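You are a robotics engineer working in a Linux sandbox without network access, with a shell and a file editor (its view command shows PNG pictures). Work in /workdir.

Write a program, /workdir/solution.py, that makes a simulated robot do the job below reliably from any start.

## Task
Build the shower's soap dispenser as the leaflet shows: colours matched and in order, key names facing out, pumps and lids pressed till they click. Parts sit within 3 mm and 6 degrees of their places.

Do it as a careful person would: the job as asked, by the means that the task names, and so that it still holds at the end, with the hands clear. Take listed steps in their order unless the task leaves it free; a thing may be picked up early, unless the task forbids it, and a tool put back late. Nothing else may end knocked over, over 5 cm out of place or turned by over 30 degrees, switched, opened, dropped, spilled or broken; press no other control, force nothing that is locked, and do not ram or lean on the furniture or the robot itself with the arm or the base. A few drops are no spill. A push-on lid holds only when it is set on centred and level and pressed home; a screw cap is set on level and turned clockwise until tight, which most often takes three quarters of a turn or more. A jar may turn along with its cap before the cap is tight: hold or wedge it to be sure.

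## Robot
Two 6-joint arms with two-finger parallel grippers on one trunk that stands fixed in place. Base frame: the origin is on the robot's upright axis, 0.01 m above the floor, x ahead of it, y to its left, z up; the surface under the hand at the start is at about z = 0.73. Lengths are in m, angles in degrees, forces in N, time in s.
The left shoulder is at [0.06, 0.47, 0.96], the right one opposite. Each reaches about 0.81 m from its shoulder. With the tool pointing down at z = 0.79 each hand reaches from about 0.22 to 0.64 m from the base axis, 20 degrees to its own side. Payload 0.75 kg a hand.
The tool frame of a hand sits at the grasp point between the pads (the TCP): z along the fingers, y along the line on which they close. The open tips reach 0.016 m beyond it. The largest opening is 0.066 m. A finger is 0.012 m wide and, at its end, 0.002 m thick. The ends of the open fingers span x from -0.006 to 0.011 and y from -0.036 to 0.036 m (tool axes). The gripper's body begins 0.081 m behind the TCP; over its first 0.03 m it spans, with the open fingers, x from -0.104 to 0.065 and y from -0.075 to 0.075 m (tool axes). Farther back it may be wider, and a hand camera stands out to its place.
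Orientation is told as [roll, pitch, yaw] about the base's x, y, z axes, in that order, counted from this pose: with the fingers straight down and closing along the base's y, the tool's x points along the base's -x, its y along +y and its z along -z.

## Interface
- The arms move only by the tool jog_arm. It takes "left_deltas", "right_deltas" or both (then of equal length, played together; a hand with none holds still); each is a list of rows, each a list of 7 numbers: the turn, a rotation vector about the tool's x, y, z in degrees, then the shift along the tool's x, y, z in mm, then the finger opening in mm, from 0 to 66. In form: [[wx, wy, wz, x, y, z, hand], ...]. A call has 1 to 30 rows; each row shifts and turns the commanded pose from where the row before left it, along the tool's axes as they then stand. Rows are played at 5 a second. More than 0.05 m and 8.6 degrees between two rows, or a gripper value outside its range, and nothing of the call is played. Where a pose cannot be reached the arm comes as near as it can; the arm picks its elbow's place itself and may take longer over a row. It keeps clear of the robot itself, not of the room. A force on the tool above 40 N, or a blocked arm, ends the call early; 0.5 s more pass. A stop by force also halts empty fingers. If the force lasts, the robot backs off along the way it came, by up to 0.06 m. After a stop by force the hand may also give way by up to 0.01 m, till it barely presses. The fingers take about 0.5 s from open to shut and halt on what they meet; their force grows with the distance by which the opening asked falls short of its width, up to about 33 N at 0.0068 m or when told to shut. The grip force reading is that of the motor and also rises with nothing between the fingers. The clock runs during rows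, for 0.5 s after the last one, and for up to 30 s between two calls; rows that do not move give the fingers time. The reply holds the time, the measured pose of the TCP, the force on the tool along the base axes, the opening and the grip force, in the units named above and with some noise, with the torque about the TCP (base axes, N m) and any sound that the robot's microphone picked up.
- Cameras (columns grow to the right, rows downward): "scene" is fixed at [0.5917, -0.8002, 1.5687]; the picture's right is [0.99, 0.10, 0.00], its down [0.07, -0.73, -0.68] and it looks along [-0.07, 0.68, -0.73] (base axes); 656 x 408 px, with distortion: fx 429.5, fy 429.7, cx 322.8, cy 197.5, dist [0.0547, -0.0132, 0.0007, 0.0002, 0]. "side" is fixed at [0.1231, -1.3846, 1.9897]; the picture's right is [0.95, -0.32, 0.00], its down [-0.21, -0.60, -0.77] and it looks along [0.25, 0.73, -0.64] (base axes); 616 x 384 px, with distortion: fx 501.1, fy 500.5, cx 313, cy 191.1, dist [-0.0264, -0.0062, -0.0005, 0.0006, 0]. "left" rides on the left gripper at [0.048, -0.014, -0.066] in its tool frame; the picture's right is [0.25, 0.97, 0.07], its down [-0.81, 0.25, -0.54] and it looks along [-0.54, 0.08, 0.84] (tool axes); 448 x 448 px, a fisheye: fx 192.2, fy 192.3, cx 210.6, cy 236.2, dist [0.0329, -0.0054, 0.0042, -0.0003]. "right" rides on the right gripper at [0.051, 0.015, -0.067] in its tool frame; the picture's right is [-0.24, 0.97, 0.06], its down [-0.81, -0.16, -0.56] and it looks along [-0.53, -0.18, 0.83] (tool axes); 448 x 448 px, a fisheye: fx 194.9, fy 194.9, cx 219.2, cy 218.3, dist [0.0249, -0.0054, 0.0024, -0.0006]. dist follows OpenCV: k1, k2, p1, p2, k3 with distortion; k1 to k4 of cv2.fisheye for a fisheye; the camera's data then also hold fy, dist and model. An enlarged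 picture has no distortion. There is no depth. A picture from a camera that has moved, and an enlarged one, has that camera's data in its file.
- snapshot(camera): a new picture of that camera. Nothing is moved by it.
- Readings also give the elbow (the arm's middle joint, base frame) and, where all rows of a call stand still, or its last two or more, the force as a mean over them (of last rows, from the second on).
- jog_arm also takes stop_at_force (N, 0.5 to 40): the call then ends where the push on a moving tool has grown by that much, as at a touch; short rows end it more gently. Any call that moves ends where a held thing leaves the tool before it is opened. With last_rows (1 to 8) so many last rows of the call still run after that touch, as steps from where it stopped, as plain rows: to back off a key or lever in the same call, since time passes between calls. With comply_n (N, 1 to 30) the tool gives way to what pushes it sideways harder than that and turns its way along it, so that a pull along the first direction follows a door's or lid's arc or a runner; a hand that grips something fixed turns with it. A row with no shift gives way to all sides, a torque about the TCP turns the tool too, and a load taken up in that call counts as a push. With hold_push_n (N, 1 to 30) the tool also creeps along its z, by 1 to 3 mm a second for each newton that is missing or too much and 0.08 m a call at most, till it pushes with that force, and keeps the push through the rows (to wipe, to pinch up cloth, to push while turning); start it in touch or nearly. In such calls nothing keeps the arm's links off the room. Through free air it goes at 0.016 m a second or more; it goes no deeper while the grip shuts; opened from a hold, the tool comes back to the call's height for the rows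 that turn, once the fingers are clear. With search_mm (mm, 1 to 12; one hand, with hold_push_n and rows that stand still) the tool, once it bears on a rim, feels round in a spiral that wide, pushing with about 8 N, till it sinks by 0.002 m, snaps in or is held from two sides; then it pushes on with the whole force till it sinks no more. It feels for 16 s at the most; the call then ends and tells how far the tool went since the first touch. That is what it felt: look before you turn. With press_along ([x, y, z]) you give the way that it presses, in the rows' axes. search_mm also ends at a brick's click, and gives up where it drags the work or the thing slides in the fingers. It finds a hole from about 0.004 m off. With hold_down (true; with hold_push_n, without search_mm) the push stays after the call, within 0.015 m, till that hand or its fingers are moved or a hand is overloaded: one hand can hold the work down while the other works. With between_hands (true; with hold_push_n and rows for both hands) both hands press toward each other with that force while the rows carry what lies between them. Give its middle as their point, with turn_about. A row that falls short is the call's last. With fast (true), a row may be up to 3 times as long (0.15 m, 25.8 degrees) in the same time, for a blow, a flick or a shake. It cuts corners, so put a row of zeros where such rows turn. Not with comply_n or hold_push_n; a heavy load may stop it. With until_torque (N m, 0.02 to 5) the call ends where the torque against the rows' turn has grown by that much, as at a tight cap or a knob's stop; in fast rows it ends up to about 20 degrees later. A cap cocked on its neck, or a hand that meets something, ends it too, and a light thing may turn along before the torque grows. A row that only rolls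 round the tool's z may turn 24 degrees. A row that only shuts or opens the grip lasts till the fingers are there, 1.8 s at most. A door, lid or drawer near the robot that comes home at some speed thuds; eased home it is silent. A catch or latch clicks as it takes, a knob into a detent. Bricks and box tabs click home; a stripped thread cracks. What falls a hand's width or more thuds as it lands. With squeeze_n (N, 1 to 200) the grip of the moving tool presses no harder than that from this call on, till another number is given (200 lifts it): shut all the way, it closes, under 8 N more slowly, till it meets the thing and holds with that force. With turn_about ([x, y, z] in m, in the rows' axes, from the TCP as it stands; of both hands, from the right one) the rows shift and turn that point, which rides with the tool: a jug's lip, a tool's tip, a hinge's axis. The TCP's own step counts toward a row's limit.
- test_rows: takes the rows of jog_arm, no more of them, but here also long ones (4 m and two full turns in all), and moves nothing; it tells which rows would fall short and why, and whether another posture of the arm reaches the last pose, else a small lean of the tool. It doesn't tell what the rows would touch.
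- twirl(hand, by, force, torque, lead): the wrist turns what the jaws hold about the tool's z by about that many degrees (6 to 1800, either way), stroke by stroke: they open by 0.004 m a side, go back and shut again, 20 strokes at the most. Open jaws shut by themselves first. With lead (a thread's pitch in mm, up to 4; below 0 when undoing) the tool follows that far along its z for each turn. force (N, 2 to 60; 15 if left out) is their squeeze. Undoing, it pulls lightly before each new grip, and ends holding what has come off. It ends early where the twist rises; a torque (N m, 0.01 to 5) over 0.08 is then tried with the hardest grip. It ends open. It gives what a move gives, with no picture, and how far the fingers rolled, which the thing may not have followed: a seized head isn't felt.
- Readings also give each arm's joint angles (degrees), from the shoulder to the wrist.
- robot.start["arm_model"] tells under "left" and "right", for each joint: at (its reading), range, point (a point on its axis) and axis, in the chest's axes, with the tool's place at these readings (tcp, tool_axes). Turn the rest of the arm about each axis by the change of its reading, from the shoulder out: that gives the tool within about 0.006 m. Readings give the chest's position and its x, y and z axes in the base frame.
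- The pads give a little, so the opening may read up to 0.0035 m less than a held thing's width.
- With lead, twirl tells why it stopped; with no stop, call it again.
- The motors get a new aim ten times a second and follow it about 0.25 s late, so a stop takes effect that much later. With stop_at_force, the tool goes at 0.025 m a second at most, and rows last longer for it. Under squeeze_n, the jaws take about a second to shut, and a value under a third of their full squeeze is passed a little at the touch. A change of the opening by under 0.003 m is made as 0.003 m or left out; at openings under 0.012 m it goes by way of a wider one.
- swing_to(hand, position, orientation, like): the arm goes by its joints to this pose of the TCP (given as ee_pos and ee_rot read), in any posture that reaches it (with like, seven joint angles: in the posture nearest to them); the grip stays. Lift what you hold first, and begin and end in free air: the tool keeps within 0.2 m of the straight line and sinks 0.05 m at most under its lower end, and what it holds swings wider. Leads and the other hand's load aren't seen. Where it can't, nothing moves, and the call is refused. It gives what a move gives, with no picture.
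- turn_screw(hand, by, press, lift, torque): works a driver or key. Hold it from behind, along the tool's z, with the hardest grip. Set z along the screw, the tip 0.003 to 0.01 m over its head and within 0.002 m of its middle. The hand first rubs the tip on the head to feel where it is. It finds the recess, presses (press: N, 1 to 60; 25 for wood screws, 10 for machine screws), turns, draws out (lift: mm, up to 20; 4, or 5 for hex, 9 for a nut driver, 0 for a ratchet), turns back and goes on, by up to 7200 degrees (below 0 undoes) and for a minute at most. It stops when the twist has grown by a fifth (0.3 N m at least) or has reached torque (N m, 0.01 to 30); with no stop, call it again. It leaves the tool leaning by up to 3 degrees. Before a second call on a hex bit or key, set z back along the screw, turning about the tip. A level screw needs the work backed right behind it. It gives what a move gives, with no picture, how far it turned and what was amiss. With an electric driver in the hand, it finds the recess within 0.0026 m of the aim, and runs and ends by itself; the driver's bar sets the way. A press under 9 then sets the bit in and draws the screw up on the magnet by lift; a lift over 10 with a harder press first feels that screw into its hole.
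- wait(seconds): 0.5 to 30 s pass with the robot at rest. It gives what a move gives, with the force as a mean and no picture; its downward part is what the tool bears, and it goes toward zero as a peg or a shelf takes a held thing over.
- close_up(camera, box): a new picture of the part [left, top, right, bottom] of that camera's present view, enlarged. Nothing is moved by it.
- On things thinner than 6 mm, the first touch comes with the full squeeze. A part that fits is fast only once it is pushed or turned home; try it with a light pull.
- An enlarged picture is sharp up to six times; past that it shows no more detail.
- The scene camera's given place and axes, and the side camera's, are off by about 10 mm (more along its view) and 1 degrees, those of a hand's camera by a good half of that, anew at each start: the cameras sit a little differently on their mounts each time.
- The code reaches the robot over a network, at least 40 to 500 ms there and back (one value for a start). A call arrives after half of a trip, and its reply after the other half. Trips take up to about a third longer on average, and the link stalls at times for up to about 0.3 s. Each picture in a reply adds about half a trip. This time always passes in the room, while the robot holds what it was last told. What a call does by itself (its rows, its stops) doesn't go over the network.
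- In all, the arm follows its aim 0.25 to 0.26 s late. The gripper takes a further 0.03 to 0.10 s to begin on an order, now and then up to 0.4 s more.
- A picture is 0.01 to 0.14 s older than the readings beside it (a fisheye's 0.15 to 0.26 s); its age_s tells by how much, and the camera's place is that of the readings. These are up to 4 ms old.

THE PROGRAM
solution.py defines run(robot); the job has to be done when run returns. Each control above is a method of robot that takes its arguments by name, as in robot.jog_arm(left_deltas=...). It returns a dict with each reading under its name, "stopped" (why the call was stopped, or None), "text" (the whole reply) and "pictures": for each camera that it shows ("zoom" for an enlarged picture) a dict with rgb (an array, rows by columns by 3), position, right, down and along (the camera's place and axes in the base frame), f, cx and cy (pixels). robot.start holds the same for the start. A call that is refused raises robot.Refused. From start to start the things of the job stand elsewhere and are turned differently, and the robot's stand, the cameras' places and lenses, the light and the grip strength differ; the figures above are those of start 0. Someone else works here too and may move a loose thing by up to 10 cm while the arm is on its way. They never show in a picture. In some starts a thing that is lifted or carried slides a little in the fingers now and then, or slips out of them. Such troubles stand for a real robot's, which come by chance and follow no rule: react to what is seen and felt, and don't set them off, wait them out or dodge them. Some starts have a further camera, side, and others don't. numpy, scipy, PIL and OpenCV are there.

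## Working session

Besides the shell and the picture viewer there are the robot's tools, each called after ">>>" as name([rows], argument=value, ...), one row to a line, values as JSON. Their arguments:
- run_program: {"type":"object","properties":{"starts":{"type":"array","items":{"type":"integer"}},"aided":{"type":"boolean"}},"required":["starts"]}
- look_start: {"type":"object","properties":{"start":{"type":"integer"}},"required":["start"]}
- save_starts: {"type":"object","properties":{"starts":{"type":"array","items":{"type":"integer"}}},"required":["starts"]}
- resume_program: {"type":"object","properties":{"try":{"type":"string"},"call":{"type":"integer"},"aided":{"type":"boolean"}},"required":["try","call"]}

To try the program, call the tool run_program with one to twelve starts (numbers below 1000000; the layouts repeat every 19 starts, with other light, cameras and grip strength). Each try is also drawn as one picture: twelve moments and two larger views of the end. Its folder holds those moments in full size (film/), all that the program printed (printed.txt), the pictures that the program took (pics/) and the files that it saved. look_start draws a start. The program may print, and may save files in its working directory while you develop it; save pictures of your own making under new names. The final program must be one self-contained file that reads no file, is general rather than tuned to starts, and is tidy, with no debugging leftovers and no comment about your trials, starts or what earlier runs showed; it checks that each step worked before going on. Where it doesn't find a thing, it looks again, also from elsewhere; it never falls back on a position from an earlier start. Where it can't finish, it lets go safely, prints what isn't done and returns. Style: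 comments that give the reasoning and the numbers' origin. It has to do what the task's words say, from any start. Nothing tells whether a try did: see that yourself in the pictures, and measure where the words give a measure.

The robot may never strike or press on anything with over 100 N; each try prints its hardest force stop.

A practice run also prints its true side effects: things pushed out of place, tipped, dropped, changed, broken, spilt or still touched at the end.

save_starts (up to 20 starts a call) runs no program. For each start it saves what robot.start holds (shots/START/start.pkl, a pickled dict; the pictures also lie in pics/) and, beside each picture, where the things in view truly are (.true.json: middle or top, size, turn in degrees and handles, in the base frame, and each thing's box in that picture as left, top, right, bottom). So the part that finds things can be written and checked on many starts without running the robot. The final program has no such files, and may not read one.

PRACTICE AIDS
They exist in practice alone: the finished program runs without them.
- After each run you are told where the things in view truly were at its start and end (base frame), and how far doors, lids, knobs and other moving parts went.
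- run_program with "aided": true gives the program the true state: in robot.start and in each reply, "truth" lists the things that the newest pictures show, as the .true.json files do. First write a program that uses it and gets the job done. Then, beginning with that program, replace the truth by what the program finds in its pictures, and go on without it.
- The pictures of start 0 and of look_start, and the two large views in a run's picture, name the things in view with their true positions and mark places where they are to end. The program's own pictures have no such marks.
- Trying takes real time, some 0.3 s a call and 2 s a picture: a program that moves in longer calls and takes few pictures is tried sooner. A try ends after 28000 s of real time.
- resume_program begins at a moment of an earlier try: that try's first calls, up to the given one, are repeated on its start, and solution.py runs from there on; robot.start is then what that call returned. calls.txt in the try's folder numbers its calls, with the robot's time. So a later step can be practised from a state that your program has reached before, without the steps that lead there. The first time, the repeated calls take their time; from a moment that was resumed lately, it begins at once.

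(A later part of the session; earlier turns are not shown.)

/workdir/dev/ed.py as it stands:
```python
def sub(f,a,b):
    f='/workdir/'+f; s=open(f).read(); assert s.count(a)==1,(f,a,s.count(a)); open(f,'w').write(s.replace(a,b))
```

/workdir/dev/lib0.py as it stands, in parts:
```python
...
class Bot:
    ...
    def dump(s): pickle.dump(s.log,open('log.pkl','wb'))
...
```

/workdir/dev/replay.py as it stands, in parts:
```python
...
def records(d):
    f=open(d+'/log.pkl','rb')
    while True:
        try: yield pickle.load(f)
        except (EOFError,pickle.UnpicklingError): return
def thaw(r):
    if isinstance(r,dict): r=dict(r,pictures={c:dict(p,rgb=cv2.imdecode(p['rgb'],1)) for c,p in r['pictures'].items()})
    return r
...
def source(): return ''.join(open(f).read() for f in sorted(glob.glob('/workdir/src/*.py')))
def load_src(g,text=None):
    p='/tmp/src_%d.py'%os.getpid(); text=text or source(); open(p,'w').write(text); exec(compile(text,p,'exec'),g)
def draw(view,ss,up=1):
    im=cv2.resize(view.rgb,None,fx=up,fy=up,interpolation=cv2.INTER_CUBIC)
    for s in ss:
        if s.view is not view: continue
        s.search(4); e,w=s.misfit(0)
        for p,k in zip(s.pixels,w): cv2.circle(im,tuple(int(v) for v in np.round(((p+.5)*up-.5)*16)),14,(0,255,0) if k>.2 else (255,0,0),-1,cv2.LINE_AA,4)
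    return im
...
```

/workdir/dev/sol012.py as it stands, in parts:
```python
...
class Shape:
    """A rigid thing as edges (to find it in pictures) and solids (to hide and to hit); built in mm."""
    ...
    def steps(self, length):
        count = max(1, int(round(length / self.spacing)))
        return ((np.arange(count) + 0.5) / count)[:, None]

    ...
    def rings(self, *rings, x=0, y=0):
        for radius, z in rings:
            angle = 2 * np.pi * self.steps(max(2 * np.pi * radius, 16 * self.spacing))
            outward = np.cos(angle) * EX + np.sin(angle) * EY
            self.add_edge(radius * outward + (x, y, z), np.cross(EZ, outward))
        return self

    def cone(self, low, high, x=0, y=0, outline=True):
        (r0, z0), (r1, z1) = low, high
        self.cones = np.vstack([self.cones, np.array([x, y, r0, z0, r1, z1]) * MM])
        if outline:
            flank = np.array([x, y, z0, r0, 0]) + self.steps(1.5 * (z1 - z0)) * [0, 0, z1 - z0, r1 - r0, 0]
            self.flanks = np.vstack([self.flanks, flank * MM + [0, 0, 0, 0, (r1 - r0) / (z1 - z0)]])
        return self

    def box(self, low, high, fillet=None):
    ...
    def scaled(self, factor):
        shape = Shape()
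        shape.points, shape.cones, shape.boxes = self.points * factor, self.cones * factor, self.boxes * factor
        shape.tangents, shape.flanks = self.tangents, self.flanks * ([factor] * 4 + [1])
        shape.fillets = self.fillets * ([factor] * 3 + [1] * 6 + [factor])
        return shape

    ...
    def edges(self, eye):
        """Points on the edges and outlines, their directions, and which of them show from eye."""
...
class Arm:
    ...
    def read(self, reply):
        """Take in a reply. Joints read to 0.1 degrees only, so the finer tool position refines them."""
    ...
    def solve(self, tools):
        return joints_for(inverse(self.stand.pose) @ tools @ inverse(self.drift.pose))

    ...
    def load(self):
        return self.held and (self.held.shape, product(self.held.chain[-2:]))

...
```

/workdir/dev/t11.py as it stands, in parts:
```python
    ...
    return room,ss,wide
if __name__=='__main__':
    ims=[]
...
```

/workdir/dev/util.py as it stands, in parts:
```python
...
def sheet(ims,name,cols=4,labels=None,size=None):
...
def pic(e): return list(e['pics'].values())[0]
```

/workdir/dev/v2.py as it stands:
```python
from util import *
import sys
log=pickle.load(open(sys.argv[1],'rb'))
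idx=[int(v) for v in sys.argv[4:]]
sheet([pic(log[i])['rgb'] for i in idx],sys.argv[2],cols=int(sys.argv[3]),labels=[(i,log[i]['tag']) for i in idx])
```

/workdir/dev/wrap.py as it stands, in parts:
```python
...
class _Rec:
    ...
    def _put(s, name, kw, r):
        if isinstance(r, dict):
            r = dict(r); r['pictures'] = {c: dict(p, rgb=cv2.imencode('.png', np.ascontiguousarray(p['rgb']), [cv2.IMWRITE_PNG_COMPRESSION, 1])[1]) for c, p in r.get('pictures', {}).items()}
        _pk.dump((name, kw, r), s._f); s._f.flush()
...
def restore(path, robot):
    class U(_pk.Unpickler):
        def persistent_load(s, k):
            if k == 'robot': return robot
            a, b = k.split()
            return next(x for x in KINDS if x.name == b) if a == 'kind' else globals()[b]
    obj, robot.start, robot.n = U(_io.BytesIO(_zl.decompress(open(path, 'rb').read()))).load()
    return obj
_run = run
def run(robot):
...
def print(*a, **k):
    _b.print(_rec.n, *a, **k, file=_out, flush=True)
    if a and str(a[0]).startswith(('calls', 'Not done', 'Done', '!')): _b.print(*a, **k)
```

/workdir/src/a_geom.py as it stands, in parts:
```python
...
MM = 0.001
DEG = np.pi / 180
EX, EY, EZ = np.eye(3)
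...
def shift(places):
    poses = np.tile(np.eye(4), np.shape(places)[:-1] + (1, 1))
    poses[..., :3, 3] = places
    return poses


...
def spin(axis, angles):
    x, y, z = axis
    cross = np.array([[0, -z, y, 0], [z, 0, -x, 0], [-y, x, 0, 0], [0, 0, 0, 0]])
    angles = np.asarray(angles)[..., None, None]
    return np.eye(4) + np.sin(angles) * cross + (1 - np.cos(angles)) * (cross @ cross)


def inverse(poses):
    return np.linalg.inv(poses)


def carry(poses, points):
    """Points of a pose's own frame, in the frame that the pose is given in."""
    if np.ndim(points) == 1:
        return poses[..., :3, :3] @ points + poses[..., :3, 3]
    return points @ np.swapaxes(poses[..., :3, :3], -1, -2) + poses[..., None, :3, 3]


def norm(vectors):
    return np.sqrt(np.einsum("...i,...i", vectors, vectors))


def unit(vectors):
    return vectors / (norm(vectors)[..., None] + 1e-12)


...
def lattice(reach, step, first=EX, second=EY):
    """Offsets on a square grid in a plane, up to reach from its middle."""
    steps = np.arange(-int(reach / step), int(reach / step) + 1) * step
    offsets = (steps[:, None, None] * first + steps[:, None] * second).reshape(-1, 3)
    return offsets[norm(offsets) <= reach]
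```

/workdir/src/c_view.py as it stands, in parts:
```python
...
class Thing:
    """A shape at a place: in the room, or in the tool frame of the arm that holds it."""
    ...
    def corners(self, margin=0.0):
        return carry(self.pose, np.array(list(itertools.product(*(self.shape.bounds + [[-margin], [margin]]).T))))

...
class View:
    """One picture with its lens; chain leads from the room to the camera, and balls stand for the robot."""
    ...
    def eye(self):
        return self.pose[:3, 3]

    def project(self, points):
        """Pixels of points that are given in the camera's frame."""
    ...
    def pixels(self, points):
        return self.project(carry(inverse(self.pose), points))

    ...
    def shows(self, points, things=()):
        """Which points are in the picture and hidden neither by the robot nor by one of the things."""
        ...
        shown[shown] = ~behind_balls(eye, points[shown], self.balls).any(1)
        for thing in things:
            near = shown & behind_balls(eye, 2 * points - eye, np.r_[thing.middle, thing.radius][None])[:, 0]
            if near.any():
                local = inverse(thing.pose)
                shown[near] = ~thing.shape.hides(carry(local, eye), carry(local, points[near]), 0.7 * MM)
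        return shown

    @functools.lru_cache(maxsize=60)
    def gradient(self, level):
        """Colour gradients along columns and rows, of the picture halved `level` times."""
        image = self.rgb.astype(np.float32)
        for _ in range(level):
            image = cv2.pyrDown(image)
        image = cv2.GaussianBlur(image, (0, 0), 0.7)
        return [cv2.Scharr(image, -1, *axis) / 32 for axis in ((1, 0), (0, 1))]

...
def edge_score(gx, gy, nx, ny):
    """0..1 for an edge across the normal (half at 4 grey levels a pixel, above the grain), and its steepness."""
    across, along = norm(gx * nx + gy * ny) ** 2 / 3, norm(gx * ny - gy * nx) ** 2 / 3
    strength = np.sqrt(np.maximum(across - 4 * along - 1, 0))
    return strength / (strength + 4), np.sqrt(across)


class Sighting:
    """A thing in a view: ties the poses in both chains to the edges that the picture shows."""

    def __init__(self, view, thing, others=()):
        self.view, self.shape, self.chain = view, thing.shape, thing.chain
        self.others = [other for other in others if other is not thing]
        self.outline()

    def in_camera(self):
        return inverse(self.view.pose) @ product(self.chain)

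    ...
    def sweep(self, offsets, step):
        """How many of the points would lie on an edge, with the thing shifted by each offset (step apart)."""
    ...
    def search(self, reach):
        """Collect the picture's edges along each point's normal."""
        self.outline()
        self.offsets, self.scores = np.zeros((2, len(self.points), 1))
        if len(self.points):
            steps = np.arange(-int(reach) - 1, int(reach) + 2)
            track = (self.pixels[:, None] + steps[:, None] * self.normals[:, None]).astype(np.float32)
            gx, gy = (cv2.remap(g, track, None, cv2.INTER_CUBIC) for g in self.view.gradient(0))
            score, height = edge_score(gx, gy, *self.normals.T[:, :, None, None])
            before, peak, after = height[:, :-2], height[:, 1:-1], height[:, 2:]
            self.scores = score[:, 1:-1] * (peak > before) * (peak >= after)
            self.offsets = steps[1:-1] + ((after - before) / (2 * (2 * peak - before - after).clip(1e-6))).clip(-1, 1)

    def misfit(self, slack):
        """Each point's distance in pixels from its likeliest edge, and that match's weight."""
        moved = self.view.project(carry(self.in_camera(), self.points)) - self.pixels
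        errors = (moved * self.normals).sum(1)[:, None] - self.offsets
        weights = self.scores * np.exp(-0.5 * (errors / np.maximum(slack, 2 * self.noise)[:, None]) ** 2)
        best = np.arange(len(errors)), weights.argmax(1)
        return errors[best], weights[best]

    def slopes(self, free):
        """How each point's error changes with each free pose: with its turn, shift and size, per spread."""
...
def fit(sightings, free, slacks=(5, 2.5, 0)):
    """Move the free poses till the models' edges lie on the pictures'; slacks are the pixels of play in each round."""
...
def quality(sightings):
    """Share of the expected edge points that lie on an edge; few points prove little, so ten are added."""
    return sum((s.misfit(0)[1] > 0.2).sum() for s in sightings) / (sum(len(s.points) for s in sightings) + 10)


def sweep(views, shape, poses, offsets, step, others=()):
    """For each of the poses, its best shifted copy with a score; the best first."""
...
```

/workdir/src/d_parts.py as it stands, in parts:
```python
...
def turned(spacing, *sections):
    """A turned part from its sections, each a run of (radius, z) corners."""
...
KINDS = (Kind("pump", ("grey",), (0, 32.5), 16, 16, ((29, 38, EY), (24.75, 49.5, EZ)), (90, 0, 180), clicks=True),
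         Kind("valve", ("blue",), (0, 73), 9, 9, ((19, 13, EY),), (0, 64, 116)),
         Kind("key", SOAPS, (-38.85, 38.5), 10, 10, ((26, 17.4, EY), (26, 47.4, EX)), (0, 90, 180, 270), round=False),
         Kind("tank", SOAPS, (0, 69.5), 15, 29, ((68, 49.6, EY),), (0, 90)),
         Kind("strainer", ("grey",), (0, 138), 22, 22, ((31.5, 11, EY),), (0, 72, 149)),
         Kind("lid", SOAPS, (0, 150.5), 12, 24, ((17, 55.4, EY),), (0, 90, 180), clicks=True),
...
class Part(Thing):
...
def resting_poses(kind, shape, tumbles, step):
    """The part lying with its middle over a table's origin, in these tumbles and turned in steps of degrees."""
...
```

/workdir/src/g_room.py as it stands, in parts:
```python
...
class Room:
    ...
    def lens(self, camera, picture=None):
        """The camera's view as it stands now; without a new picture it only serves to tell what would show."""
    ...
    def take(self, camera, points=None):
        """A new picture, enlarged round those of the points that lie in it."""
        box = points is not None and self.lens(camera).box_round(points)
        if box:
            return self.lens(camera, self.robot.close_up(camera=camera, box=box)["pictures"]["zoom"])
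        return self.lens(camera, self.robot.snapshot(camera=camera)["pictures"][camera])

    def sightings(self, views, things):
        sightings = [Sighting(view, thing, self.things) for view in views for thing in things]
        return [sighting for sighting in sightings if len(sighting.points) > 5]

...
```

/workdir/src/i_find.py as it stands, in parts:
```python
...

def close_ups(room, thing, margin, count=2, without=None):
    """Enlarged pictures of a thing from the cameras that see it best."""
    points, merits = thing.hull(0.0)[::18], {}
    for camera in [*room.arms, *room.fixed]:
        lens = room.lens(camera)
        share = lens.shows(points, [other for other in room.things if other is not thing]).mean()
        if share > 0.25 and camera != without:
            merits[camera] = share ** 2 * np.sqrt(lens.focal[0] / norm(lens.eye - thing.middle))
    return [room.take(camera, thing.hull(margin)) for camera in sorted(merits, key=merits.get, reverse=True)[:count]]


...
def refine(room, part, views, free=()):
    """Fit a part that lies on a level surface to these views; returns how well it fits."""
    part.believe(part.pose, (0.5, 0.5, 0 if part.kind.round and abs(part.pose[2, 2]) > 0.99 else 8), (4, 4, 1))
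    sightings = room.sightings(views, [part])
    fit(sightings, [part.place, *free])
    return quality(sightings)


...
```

View /workdir/pics/a.png

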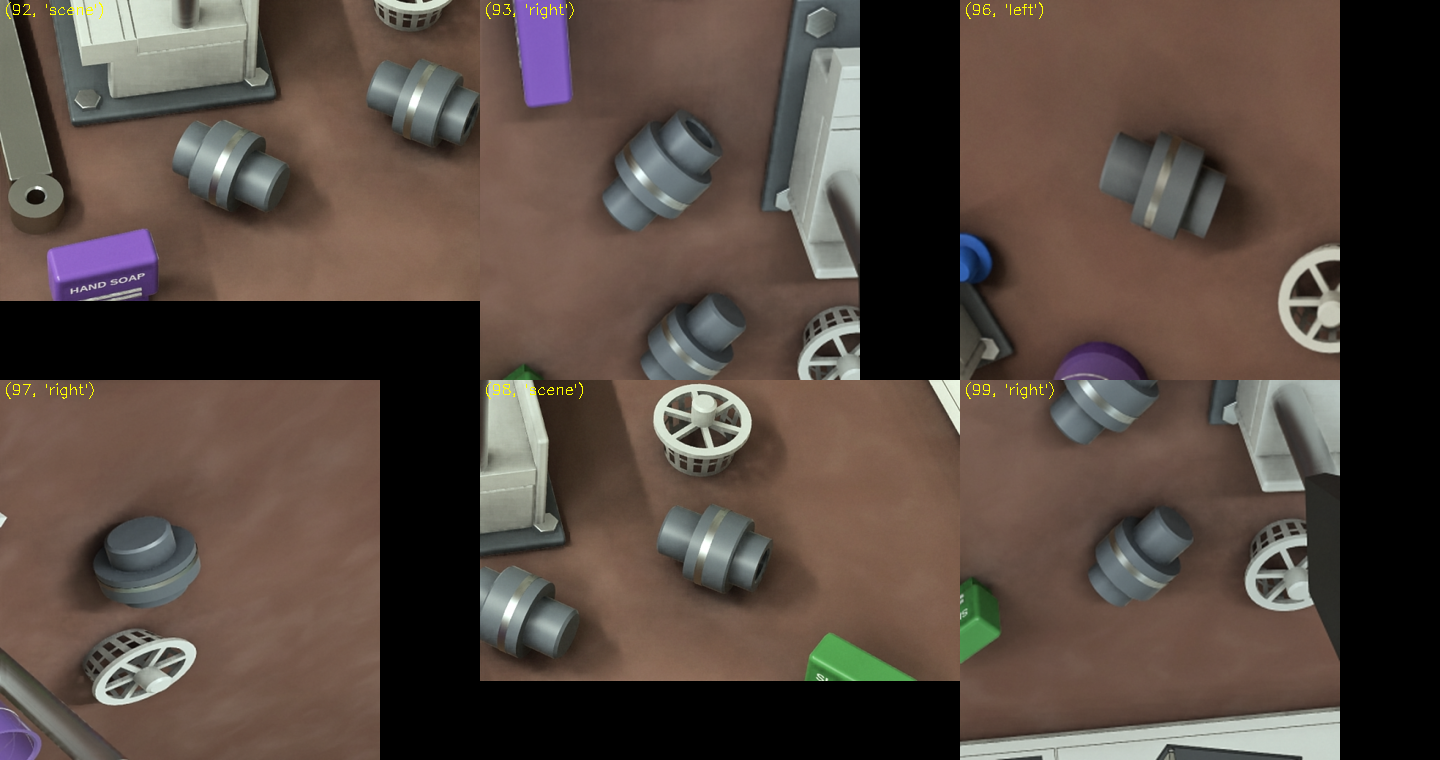

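```bash
cd /workdir && cat >> dev/replay.py <<'E'
def load_all(g):
    """src with keep/restore from the wrapper"""
    w=open('/workdir/dev/wrap.py').read(); load_src(g,source()+w[:w.index('_run = run')])
class Pool:
    """answers pictures from a log by the nearest box (arms stand still)"""
    class Refused(Exception): pass
    def __init__(s,d,first,last=10**6):
        s.pics=[(i,k,r) for i,(n,k,r) in enumerate(records(d)) if first<=i<=last and n in('close_up','snapshot')]; s.n=0
    def close_up(s,camera,box):
        c=[(abs(np.subtract(k['box'],box)).sum(),i,r) for i,k,r in s.pics if k['camera']==camera and 'box' in k]
        return thaw(min(c)[2])
    def get(s,room,n):
        i,k,r=next(p for p in s.pics if p[0]==n); return room.lens(k['camera'],list(thaw(r)['pictures'].values())[0])
E
cat > dev/t13.py <<'E'
from replay import *
load_all(globals())
robot=Pool('runs/014_start0',85); room=restore('runs/014_start0/state_133.z',robot)
k=KINDS[0]; sh=room.shapes['pump']; print(sh.bounds)
vs=[robot.get(room,n) for n in (98,99)]
P=resting_poses(k,sh,[90],15); print(P[0])
r=sweep(vs,sh,shift([0.672,-0.139,room.table])@P,lattice(.02,.004),.004,room.things)
print([(round(s,2),p[:3,3].round(3)) for s,p in r[:5]])
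p=Part(k,'grey',sh,r[0][1]); print(refine(room,p,vs))
sheet([draw(v,room.sightings([v],[p]),2) for v in vs],'pics/a.png',2)
E
python3 dev/t13.py
```

```text
[[-0.01876885 -0.01876885  0.        ]
 [ 0.01876885  0.01876885  0.04889781]]
[[ 1.          0.          0.          0.        ]
 [ 0.          0.         -1.          0.0244489 ]
 [ 0.          1.          0.          0.01872867]
 [ 0.          0.          0.          1.        ]]
[(np.float32(0.25), array([ 0.652, -0.152,  0.753])), (np.float32(0.25), array([ 0.644, -0.137,  0.753])), (np.float32(0.25), array([ 0.689, -0.122,  0.753])), (np.float32(0.25), array([ 0.652, -0.126,  0.753])), (np.float32(0.24), array([ 0.676, -0.114,  0.753]))]
0.23543123543123542
```

View /workdir/pics/a.png

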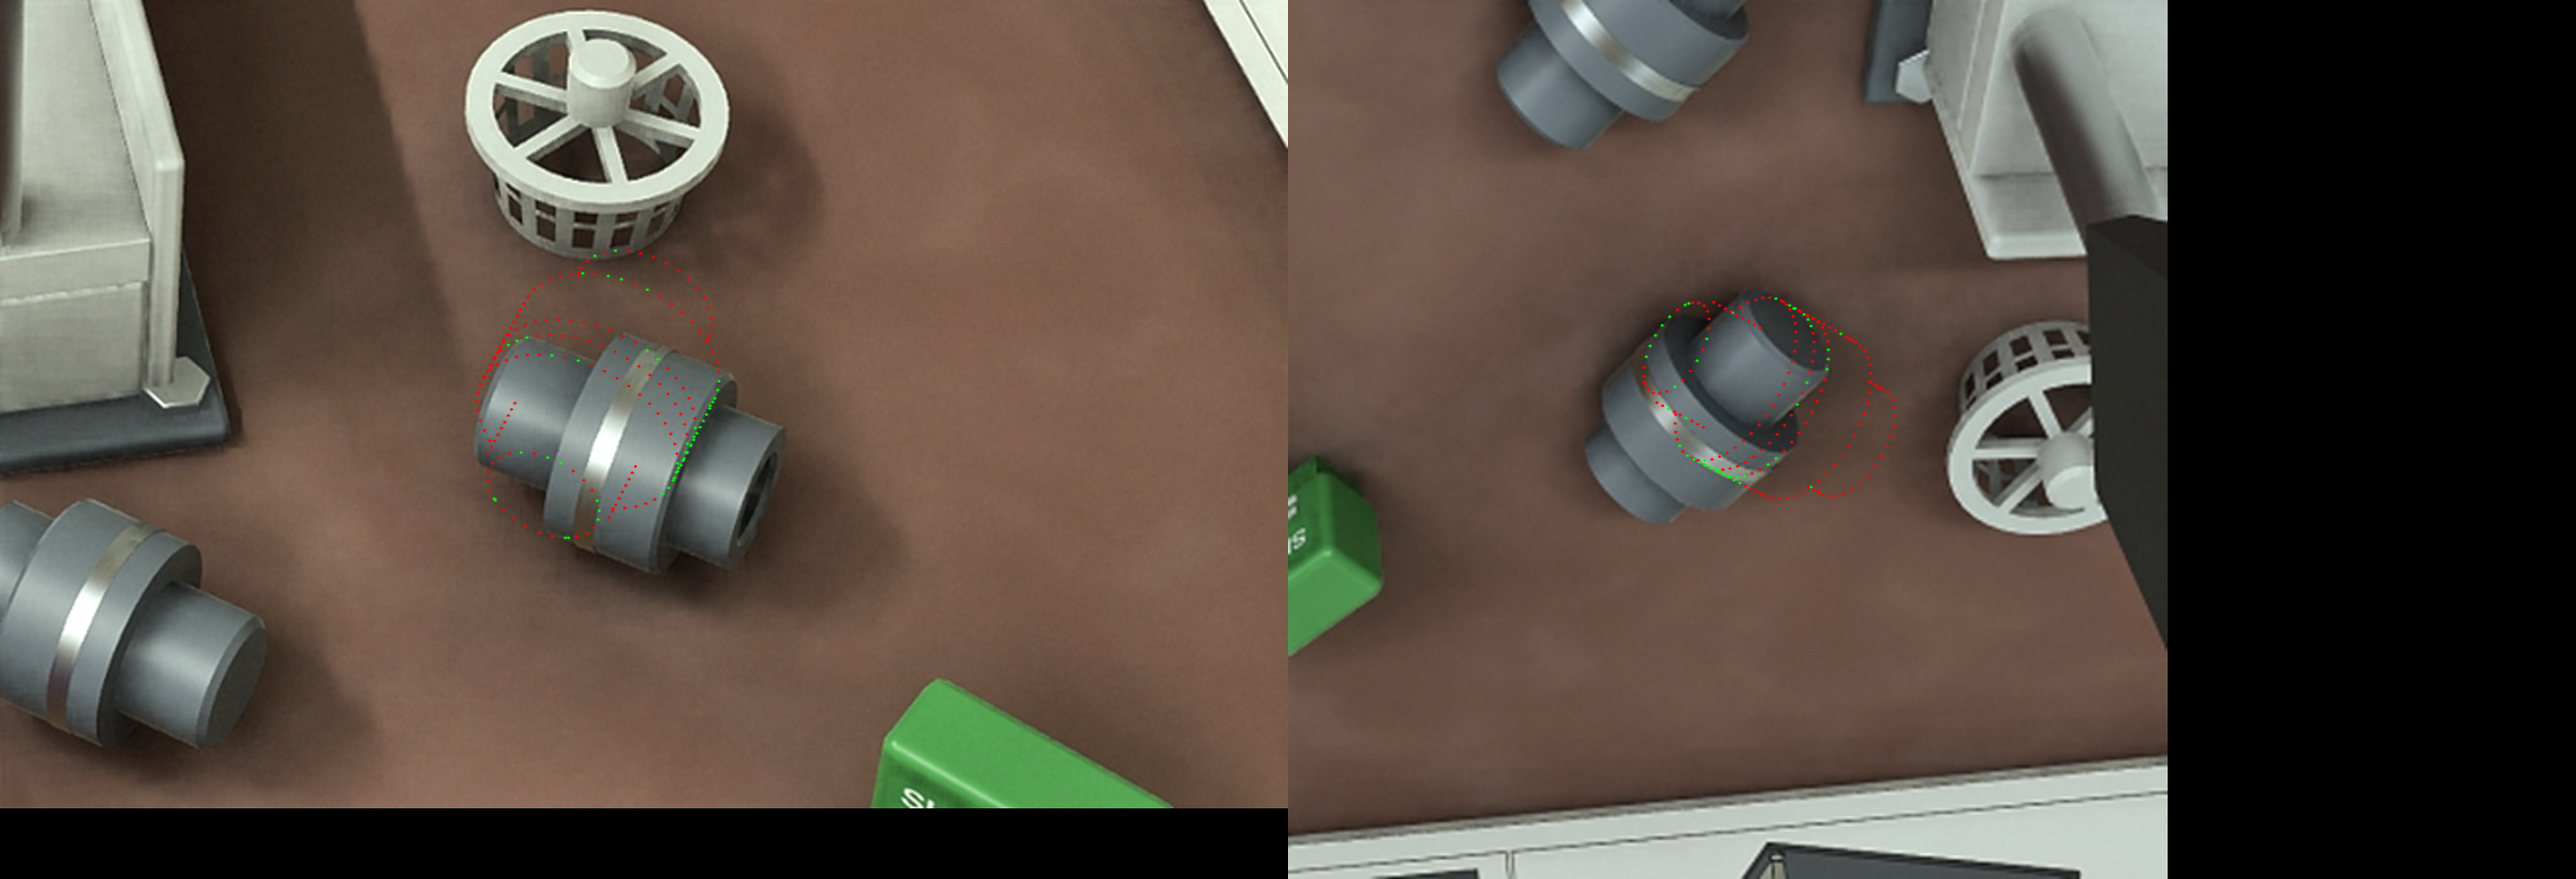

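```bash
cd /workdir && cat > dev/t13.py <<'E'
from replay import *
import time
load_all(globals())
robot=Pool('runs/014_start0',85); room=restore('runs/014_start0/state_133.z',robot)
room.parts=[]
def variant(fine,spread,blur):
    @functools.lru_cache(maxsize=16)
    def edge_maps(self,level):
        f=max(level-fine,0); k=2**(level-f)
        maps = np.dstack([edge_score(*self.gradient(f), float(np.cos(angle)), float(np.sin(angle)))[0] for angle in np.arange(8) * np.pi / 8])
        n=int(k*spread)|1
        maps=cv2.dilate(maps,np.ones((n,n)))
        maps=cv2.GaussianBlur(maps,(0,0),blur*k)[::k,::k]
        return np.pad(maps[1:-1, 1:-1], ((1, 1), (1, 1), (0, 0)))
    View.edge_maps=edge_maps
cases=[(0,(98,99),(.672,-.139)),(0,(92,93),(.585,-.186)),(0,(96,97),(.462,.232)),(4,(103,104),(.672,-.057)),(2,(114,115),(.735,-.21))]
for step,v in [(4,(0,0,.6)),(4,(1,1,.5)),(4,(2,1,.4)),(2,(0,0,.6)),(2,(1,1,.5)),(2,(2,1,.4)),(2,(1,0,.7)),(1.5,(0,0,.6))]:
  variant(*v); out=[]; t=time.time()
  for k,ns,xy in cases:
    k=KINDS[k]; sh=room.shapes[k.name]; vs=[robot.get(room,n) for n in ns]
    P=resting_poses(k,sh,k.tumbles[:1],10)
    r=sweep(vs,sh,shift([*xy,room.table])@P,lattice(.02,step*MM),step*MM,room.things)
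    o=''
    for s,pose in r[:6]:
        p=Part(k,'grey',sh,pose); o+=' %.2f>%.2f'%(s,refine(room,p,vs))
    out.append(o)
  print(step,v,round(time.time()-t,1)); print('\n'.join(out))
E
python3 dev/t13.py
```

```text
4 (0, 0, 0.6) 0.8
 0.25>0.24 0.25>0.22 0.25>0.13 0.24>0.18 0.24>0.64 0.24>0.29
 0.27>0.72 0.26>0.20 0.26>0.22 0.25>0.19 0.25>0.39 0.25>0.20
 0.27>0.59 0.26>0.36 0.25>0.27 0.23>0.62 0.23>0.18 0.23>0.16
 0.47>0.80
 0.49>0.85 0.47>0.85 0.45>0.85 0.43>0.85 0.38>0.26 0.29>0.28
4 (1, 1, 0.5) 0.8
 0.50>0.72 0.49>0.72 0.47>0.43 0.46>0.68 0.45>0.40 0.43>0.43
 0.52>0.72 0.50>0.70 0.47>0.40 0.47>0.39 0.45>0.65 0.44>0.72
 0.52>0.59 0.47>0.59 0.46>0.36 0.45>0.59 0.44>0.47 0.43>0.33
 0.75>0.80
 0.65>0.85 0.63>0.85 0.61>0.85 0.57>0.85 0.50>0.46 0.41>0.36
4 (2, 1, 0.4) 0.9
 0.55>0.72 0.52>0.72 0.49>0.70 0.49>0.43 0.46>0.40 0.44>0.43
 0.56>0.72 0.55>0.70 0.49>0.40 0.48>0.39 0.47>0.65 0.46>0.72
 0.56>0.59 0.50>0.59 0.47>0.59 0.47>0.39 0.45>0.46 0.44>0.33
 0.79>0.80
 0.65>0.85 0.63>0.85 0.60>0.85 0.55>0.85 0.47>0.46 0.44>0.24
2 (0, 0, 0.6) 0.9
 0.32>0.73 0.26>0.72 0.26>0.42 0.26>0.68 0.23>0.29 0.23>0.45
 0.31>0.72 0.30>0.71 0.26>0.47 0.26>0.48 0.25>0.43 0.25>0.24
 0.33>0.60 0.27>0.47 0.27>0.60 0.27>0.59 0.24>0.48 0.24>0.26
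 0.57>0.80
 0.52>0.86 0.48>0.85 0.44>0.85 0.40>0.85 0.35>0.35 0.27>0.28
2 (1, 1, 0.5) 1.0
 0.49>0.72 0.44>0.72 0.40>0.43 0.38>0.70 0.37>0.42 0.34>0.43
 0.47>0.71 0.47>0.72 0.40>0.47 0.39>0.40 0.36>0.48 0.34>0.71
 0.47>0.60 0.42>0.59 0.39>0.47 0.38>0.60 0.37>0.37 0.35>0.32
 0.75>0.80
 0.62>0.85 0.56>0.85 0.53>0.85 0.46>0.86 0.42>0.35 0.37>0.34
2 (2, 1, 0.4) 1.1
 0.53>0.72 0.45>0.72 0.41>0.43 0.39>0.70 0.37>0.42 0.34>0.35
 0.49>0.71 0.47>0.72 0.40>0.40 0.40>0.47 0.36>0.71 0.34>0.48
 0.47>0.59 0.42>0.59 0.38>0.32 0.37>0.59 0.36>0.37 0.34>0.32
 0.77>0.80
 0.60>0.85 0.53>0.85 0.50>0.83 0.43>0.86 0.40>0.35 0.39>0.34
2 (1, 0, 0.7) 0.9
 0.28>0.72 0.24>0.72 0.22>0.42 0.21>0.68 0.20>0.42 0.18>0.43
 0.27>0.71 0.26>0.72 0.22>0.47 0.21>0.40 0.20>0.37 0.18>0.23
 0.27>0.59 0.24>0.59 0.22>0.60 0.22>0.47 0.21>0.32 0.21>0.37
 0.52>0.80
 0.42>0.86 0.36>0.85 0.34>0.83 0.28>0.86 0.25>0.35 0.20>0.34
1.5 (0, 0, 0.6) 1.0
 0.32>0.73 0.27>0.72 0.26>0.43 0.25>0.63 0.23>0.39 0.23>0.24
 0.31>0.71 0.31>0.71 0.26>0.47 0.26>0.42 0.26>0.35 0.24>0.23
 0.34>0.60 0.27>0.47 0.27>0.59 0.27>0.61 0.25>0.48 0.24>0.34
 0.61>0.80
 0.52>0.86 0.49>0.85 0.44>0.85 0.40>0.85 0.34>0.37 0.27>0.28
```

```bash
cd /workdir && python3 - <<'E'
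import json,glob,numpy as np,collections
S=collections.defaultdict(list); bars={}
for d in glob.glob('shots/*'):
    T=[]
    for f in glob.glob(d+'/pics/*.true.json'): T+=json.load(open(f))['things']
    T={t['name'].split()[-1]:t['size'] for t in T}
    bars[int(d[6:])]=T['bar'][0]
    for k,v in T.items(): S[k].append(np.array(v)/T['bar'][0]*266)
for k,v in S.items(): print(k,np.mean(v,0).round(2),((np.max(v,0)+np.min(v,0))/2).round(2),np.std(v,0).round(2))
print({k:round(v/.266,3) for k,v in sorted(bars.items())})
E
cd dev; python3 v2.py ../runs/009_start0/log.pkl ../pics/a.png 4 3 7 11 29 36 39 43 45 47 8 9 21
```

```text
valve [23.35 23.35 24.81] [23.31 23.31 24.77] [0.26 0.26 0.28]
key [47.51 19.23 38.13] [47.6  19.07 38.13] [0.28 0.3  0.19]
tank [49.52 49.52 90.62] [49.55 49.55 90.61] [0.26 0.26 0.19]
strainer [48.51 48.51 36.77] [48.58 48.58 36.72] [0.27 0.27 0.34]
bar [266.    25.82  13.32] [266.    25.77  13.37] [0.   0.29 0.25]
pump [38.13 38.13 49.52] [38.13 38.13 49.55] [0.19 0.19 0.26]
lid [55.57 55.57 28.86] [55.61 55.61 28.8 ] [0.2  0.2  0.29]
{0: 0.992, 1: 0.974, 2: 1.023, 3: 1.004, 4: 0.97, 5: 0.996, 6: 0.974, 7: 0.981, 8: 1.038, 9: 1.015, 10: 1.004, 11: 1.004, 12: 0.974, 13: 1.026, 14: 1.041, 15: 0.992, 16: 1.023, 17: 0.97, 18: 0.992, 19: 0.992, 20: 0.974, 21: 1.023, 38: 0.992, 39: 0.974, 57: 0.992, 1900: 0.992, 1901: 0.974, 190002: 1.023}
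```

View /workdir/pics/a.png

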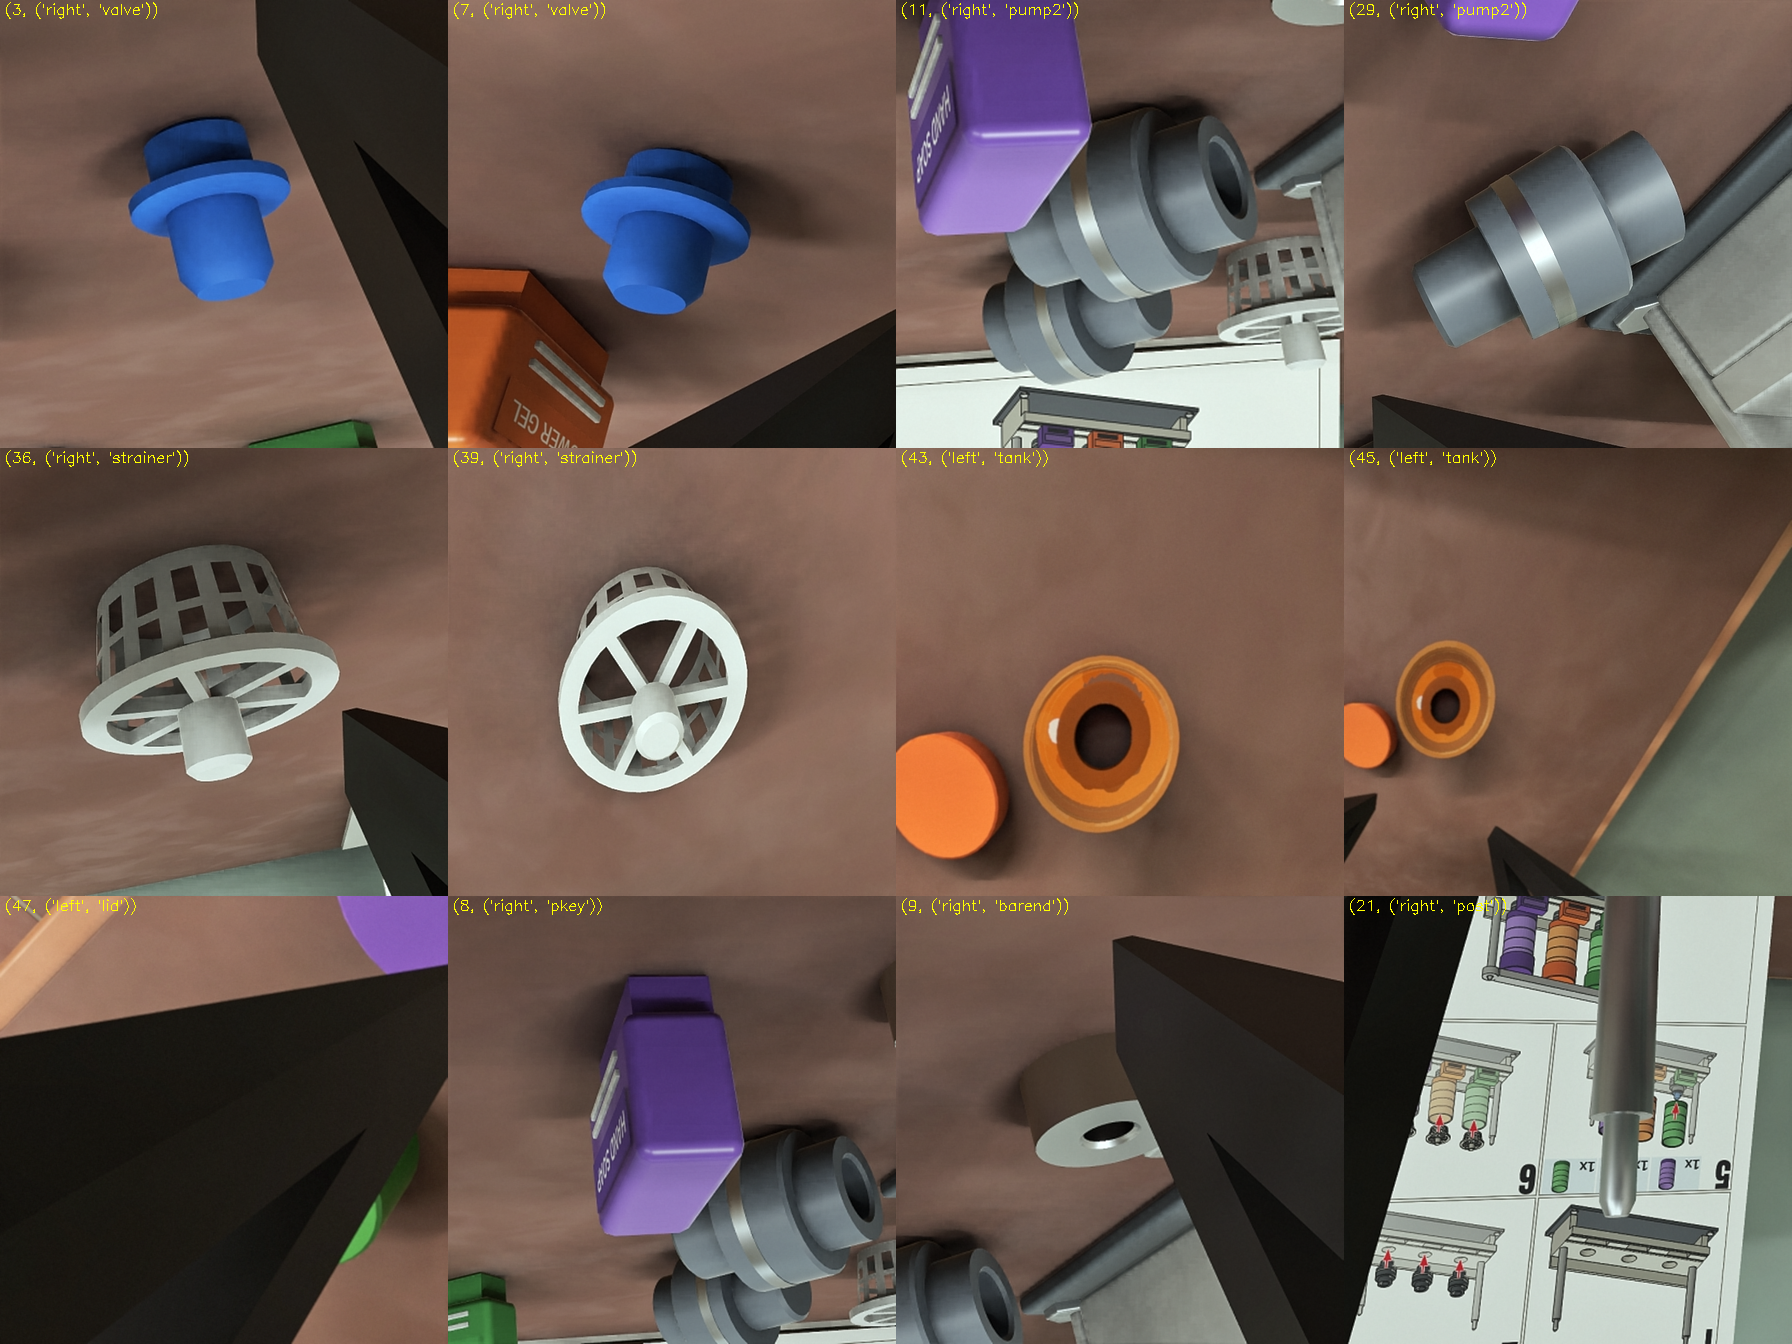

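```bash
cd /workdir && cat > /tmp/e.py <<'E'
import sys; sys.path.insert(0,'dev')
from ed import sub
s=open('src/c_view.py').read()
a=s.index('    @functools.lru_cache(maxsize=60)'); b=s.index('class Sighting:')
s=s[:a]+'''    @functools.lru_cache(maxsize=30)
    def edge_maps(self, level):
        """How clearly an edge runs near each pixel of the picture halved `level` times, for eight directions."""
        image, stride = self.rgb.astype(np.float32), 2 ** min(level, 2)
        for _ in range(level - 2):
            image = cv2.pyrDown(image)
        gx, gy = (cv2.Scharr(cv2.GaussianBlur(image, (0, 0), 0.7), -1, *axis) / 32 for axis in ((1, 0), (0, 1)))
        normals = spin(EZ, np.arange(8) * np.pi / 8)[:, :2, 0].tolist()
        maps = np.dstack([edge_score(gx * nx + gy * ny, gx * ny - gy * nx) for nx, ny in normals])
        maps = cv2.GaussianBlur(cv2.dilate(maps, np.ones((stride | 1,) * 2)), (0, 0), 0.2 + 0.35 * stride)
        return np.pad(maps[stride:-stride:stride, stride:-stride:stride], ((1, 1), (1, 1), (0, 0)))

    @functools.lru_cache(maxsize=8)
    def smooth(self):
        return cv2.GaussianBlur(self.rgb.astype(np.float32), (0, 0), 0.7)


def edge_score(across, along):
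    """0..1 for an edge with these colour gradients; half at 4 grey levels a pixel, which is above the grain."""
    strength = np.sqrt(np.maximum((norm(across) ** 2 - 4 * norm(along) ** 2) / 3 - 1, 0))
    return strength / (strength + 4)


'''+s[b:]
open('src/c_view.py','w').write(s)
sub('src/c_view.py','''            steps = np.arange(-int(reach) - 1, int(reach) + 2)
            track = (self.pixels[:, None] + steps[:, None] * self.normals[:, None]).astype(np.float32)
            gx, gy = (cv2.remap(g, track, None, cv2.INTER_CUBIC) for g in self.view.gradient(0))
            score, height = edge_score(gx, gy, *self.normals.T[:, :, None, None])
            before, peak, after = height[:, :-2], height[:, 1:-1], height[:, 2:]
            self.scores = score[:, 1:-1] * (peak > before) * (peak >= after)
            self.offsets = steps[1:-1] + ''','''            steps = np.arange(-int(reach) - 2, int(reach) + 3)
            track = self.pixels[:, None] + steps[:, None] * self.normals[:, None]
            sideways = self.normals[:, None] @ [[0, 1], [-1, 0]]
            left, middle, right = (cv2.remap(self.view.smooth(), np.float32(track + side * sideways), None,
                                             cv2.INTER_CUBIC, borderMode=cv2.BORDER_REPLICATE) for side in (-1, 0, 1))
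            levels = (left + middle + right) / 3
            across = (levels[:, 2:] - levels[:, :-2]) / 2
            score, height = edge_score(across, cv2.blur(right - left, (3, 1))[:, 1:-1] / 2), norm(across)
            before, peak, after = height[:, :-2], height[:, 1:-1], height[:, 2:]
            self.scores = score[:, 1:-1] * (peak > before) * (peak >= after)
            self.offsets = steps[2:-2] + ''')
E
python3 /tmp/e.py
cat > dev/dims.py <<'E'
from replay import *
from util import pic
from scipy.optimize import least_squares
load_all(globals())
def pump(rs=12,c=1.2,z1=16,b0=21,b1=25,z2=37,c2=1.2,rn=13,rb=8,rc=9.3):
    R,H=19.06,49.5
    s=turned(2.5,[(rs-c,0),(rs,c),(rs,z1)],[(R,z1),(R,z2-c2),(R-c2,z2)],[(rn,z2),(rn,H)])
    return s.rings((rs-c,0),(rs,c),(rs,z1),(R,z1),(R,b0),(R,b1),(R,z2-c2),(R-c2,z2),(rn,z2),(rn,H),(rb,H-rc+rb),(rc,H))
def valve(rs=7.3,c=1,z1=9,z2=11.5,rk=6.5,z3=22,rt=4.5):
    R,H=11.66,24.8
    return turned(2,[(rs-c,0),(rs,c),(rs,z1)],[(R,z1),(R,z2)],[(rk,z2),(rk,z3),(rt,H)]).rings((rs-c,0),(rs,c),(R,z1),(R,z2),(rk,z2),(rk,z3),(rt,H))
def strainer(r0=17,r1=19.5,z1=22,z2=24.5,ri=20,rk=5.5,z3=35,rt=4.5):
    R,H=24.27,36.7
    return turned(3,[(r0,0),(r1,z1)],[(R,z1),(R,z2)],[(rk,z2),(rk,z3),(rt,H)]).rings((r0,0),(R,z1),(R,z2),(ri,z2),(rt,H),(rk,z3))
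def tank(R=24.77,ri=22):
    return turned(4,[(R,0),(R,90.6)]).rings((R,0),(R,90.6),(ri,90.6))
def lid(R=27.8,c=1.2):
    H=28.8
    return turned(3,[(R,0),(R,H-c),(R-c,H)]).rings((R,0),(R,H-c),(R-c,H))
def key(d=8.7,z=10,f=2.5,tx=19,ty=6.7):
    return Shape(2.5).box((-23.8,-d,z),(23.8,d,38.1),f).box((-tx,-ty,0),(tx,ty,z+1),0)
def bar(w=9.5,h=13,z0=.01,x=120,ri=5,rc=6):
    s=Shape(5).box((-108,-w,z0),(108,w,h),.7)
    for q in(-x,x): s.cone((12.9,0),(12.9,13.35),x=q).rings((12.9,0),(12.9,13.35),(ri,13.35-rc+ri),(rc,13.35),x=q)
    return s
def tune(fn,data,rounds=4,prior=1.):
    """data: (views, thing, scale, others)"""
    p=np.array(fn.__defaults__,float); p0=p.copy(); n=len(p)
    for it in range(rounds):
        A=np.eye(n)/prior**2; b=(p-p0)/prior**2; Q=[]; shapes=[fn(*(p+1e-4*e)) for e in np.eye(n)]; S0=fn(*p); hits={}
        for views,t,sc,oth in data:
            t.shape=S0.scaled(sc); ss=[s for s in (Sighting(v,t,oth) for v in views) if len(s.points)>5]
            fit(ss,[t.place],(5,2.5,0) if it<2 else (2,0)); Q.append(quality(ss))
            if Q[-1]<.4: continue
            M=np.zeros((n+7,n+7)); M[n:,n:]=np.eye(7); v=np.r_[np.zeros(n),t.place.offset/(t.place.spread+1e-12)]
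            for s in ss:
                s.search(10); e,w=s.misfit([4,2,1,0][min(it,3)]); T=s.in_camera(); eye=inverse(T)[:3,3]
                P=t.shape.edges(eye)[0]; idx=cdist(s.points,P).argmin(1)
                for i,k in zip(idx,w):
                    if i<len(S0.points): hits.setdefault((round(np.hypot(*P[i,:2])/sc/MM,1),round(P[i,2]/sc/MM,1)),[]).append(k>.2)
                w=w/s.noise**2/6
                J=np.array([((s.view.project(carry(T,sh.scaled(sc).edges(eye)[0][idx]))-s.pixels)*s.normals).sum(1)/1e-4 for sh in shapes]).T
                J=np.c_[J,s.slopes([t.place])[t.place]]; M+=J.T*w@J; v+=J.T@(w*e)
            K=M[:n,n:]@np.linalg.inv(M[n:,n:]); A+=M[:n,:n]-K@M[n:,:n]; b+=v[:n]-K@v[n:]
        p=p-np.linalg.solve(A,b)
    print(fn.__name__,' '.join('%s=%.2f(%.2f)'%x for x in zip(fn.__code__.co_varnames,p,np.sqrt(np.diag(np.linalg.inv(A))))),'\n  q',np.round(Q,2))
    if len(hits)<20: print('  rings',{tuple(map(float,k)):round(float(np.mean(v)),2) for k,v in sorted(hits.items(),key=lambda x:x[0][::-1])})
    return p
if __name__=='__main__':
    log=pickle.load(open('runs/009_start0/log.pkl','rb')); truth=json=None
    where=dict(valve=('valve',.509,-.376,0),valve2=('valve',.742,-.31,0),pump2=('pump',.581,-.186,None),pump=('pump',.667,-.138,None),strainer=('strainer',.748,-.423,0),pkey=('key',.525,-.251,19),okey=('key',.571,-.405,-166),gkey=('key',.731,-.217,-32))
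    D={k.name:[] for k in KINDS}; shapes={k:globals()[k]().scaled(.99) for k in D}; ims=[]
    for i,e in enumerate(log):
        if e.get('pics') and e['tag'][1] in where:
            name,x,y,yaw=where[e['tag'][1]]; k=next(k for k in KINDS if k.name==name); v=View(pic(e)); sh=shapes[name]
            P=shift([x,y,.73])@(resting_poses(k,sh,[90],10) if yaw is None else spin(EZ,np.array([yaw])*DEG))
            ray=P[0,:3,3]-v.eye; a=unit(np.cross(ray,EZ))
            P=np.concatenate([shift(ray*d)@P for d in np.arange(-.24,.25,.04)])
            best=[]
            for _,pose in sweep([v],sh,P,lattice(.04,.0015,a,np.cross(unit(ray),a)),.0015)[:4]:
                t=Thing(sh,pose,6,10); s=Sighting(v,t); fit([s],[t.place],(8,5,2.5,0)); best.append((quality([s]),t))
            q,t=max(best,key=lambda x:x[0])
            if q>.45: D[name].append(([v],t,.99,[]))
            print(i,name,round(q,2),end='; ')
    near={k:len(v) for k,v in D.items()}
    for st in (0,3,8,10,11):
        d=f'runs/014_start{st}'; robot=Pool(d,88); room=restore(glob.glob(d+'/state*')[0],robot); V=[robot.get(room,i) for i,k,r in robot.pics if 'box' in k]
        for t in robot.start['truth']:
            k=next(k for k in KINDS if k.name==t['name'].split()[-1]); sh=room.shapes[k.name]
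            off=np.median([min((p.middle-u['centre'] for p in room.parts),key=norm) for u in robot.start['truth']],0)
            pose=shift([*(t['centre']+off)[:2],room.table])@spin(EZ,(t['yaw']-90*(k.name=='pump'))*DEG)@resting_poses(k,sh,k.tumbles[:1],360)[0]
            vs=[v for v in V if v.focal[0]/norm(v.eye-pose[:3,3])>1500 and v.shows(Thing(sh,pose).corners(),[room.base]).mean()>.7]
            vs=list({v.camera:v for v in vs}.values())
            if len(vs)>1:
                pose=sweep(vs,sh,[pose],lattice(.01,.001),.001,[room.base])[0][1]
                D[k.name].append((vs,Thing(sh,pose,2,3),room.scale,[room.base]))
    pickle.dump(None,open('/tmp/x','wb')); print()
    for k in D:
        if D[k]: tune(globals()[k],D[k])
        for vs,t,sc,o in D[k][:1]+D[k][near[k]+1:near[k]+2]:
            s=Sighting(vs[0],t,o); im=draw(vs[0],[s],2); lo=(s.pixels.min(0)*2-20).clip(0).astype(int); hi=(s.pixels.max(0)*2+20).astype(int); ims.append(im[lo[1]:hi[1],lo[0]:hi[0]])
    sheet(ims,'pics/a.png',5,size=(380,380))
E
time python3 dev/dims.py
```

```text
3 valve 0.81; 4 key 0.84; 5 key 0.12; 7 valve 0.82; 8 key 0.8; 11 pump 0.7; 26 pump 0.77; 27 pump 0.74; 29 pump 0.63; 30 pump 0.3; 31 key 0.88; 32 valve 0.53; 34 strainer 0.83; 36 strainer 0.8; 37 valve 0.75; 39 strainer 0.78; Traceback (most recent call last):
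  File "/workdir/dev/dims.py", line 79, in <module>
    if D[k]: tune(globals()[k],D[k])
             ~~~~^^^^^^^^^^^^^^^^^^^
  File "/workdir/dev/dims.py", line 42, in tune
    J=np.array([((s.view.project(carry(T,sh.scaled(sc).edges(eye)[0][idx]))-s.pixels)*s.normals).sum(1)/1e-4 for sh in shapes]).T
                                         ~~~~~~~~~~~~~~~~~~~~~~~~~~~^^^^^
IndexError: index 493 is out of bounds for axis 0 with size 493

real	0m26.305s
user	0m24.112s
sys	0m2.331s
```

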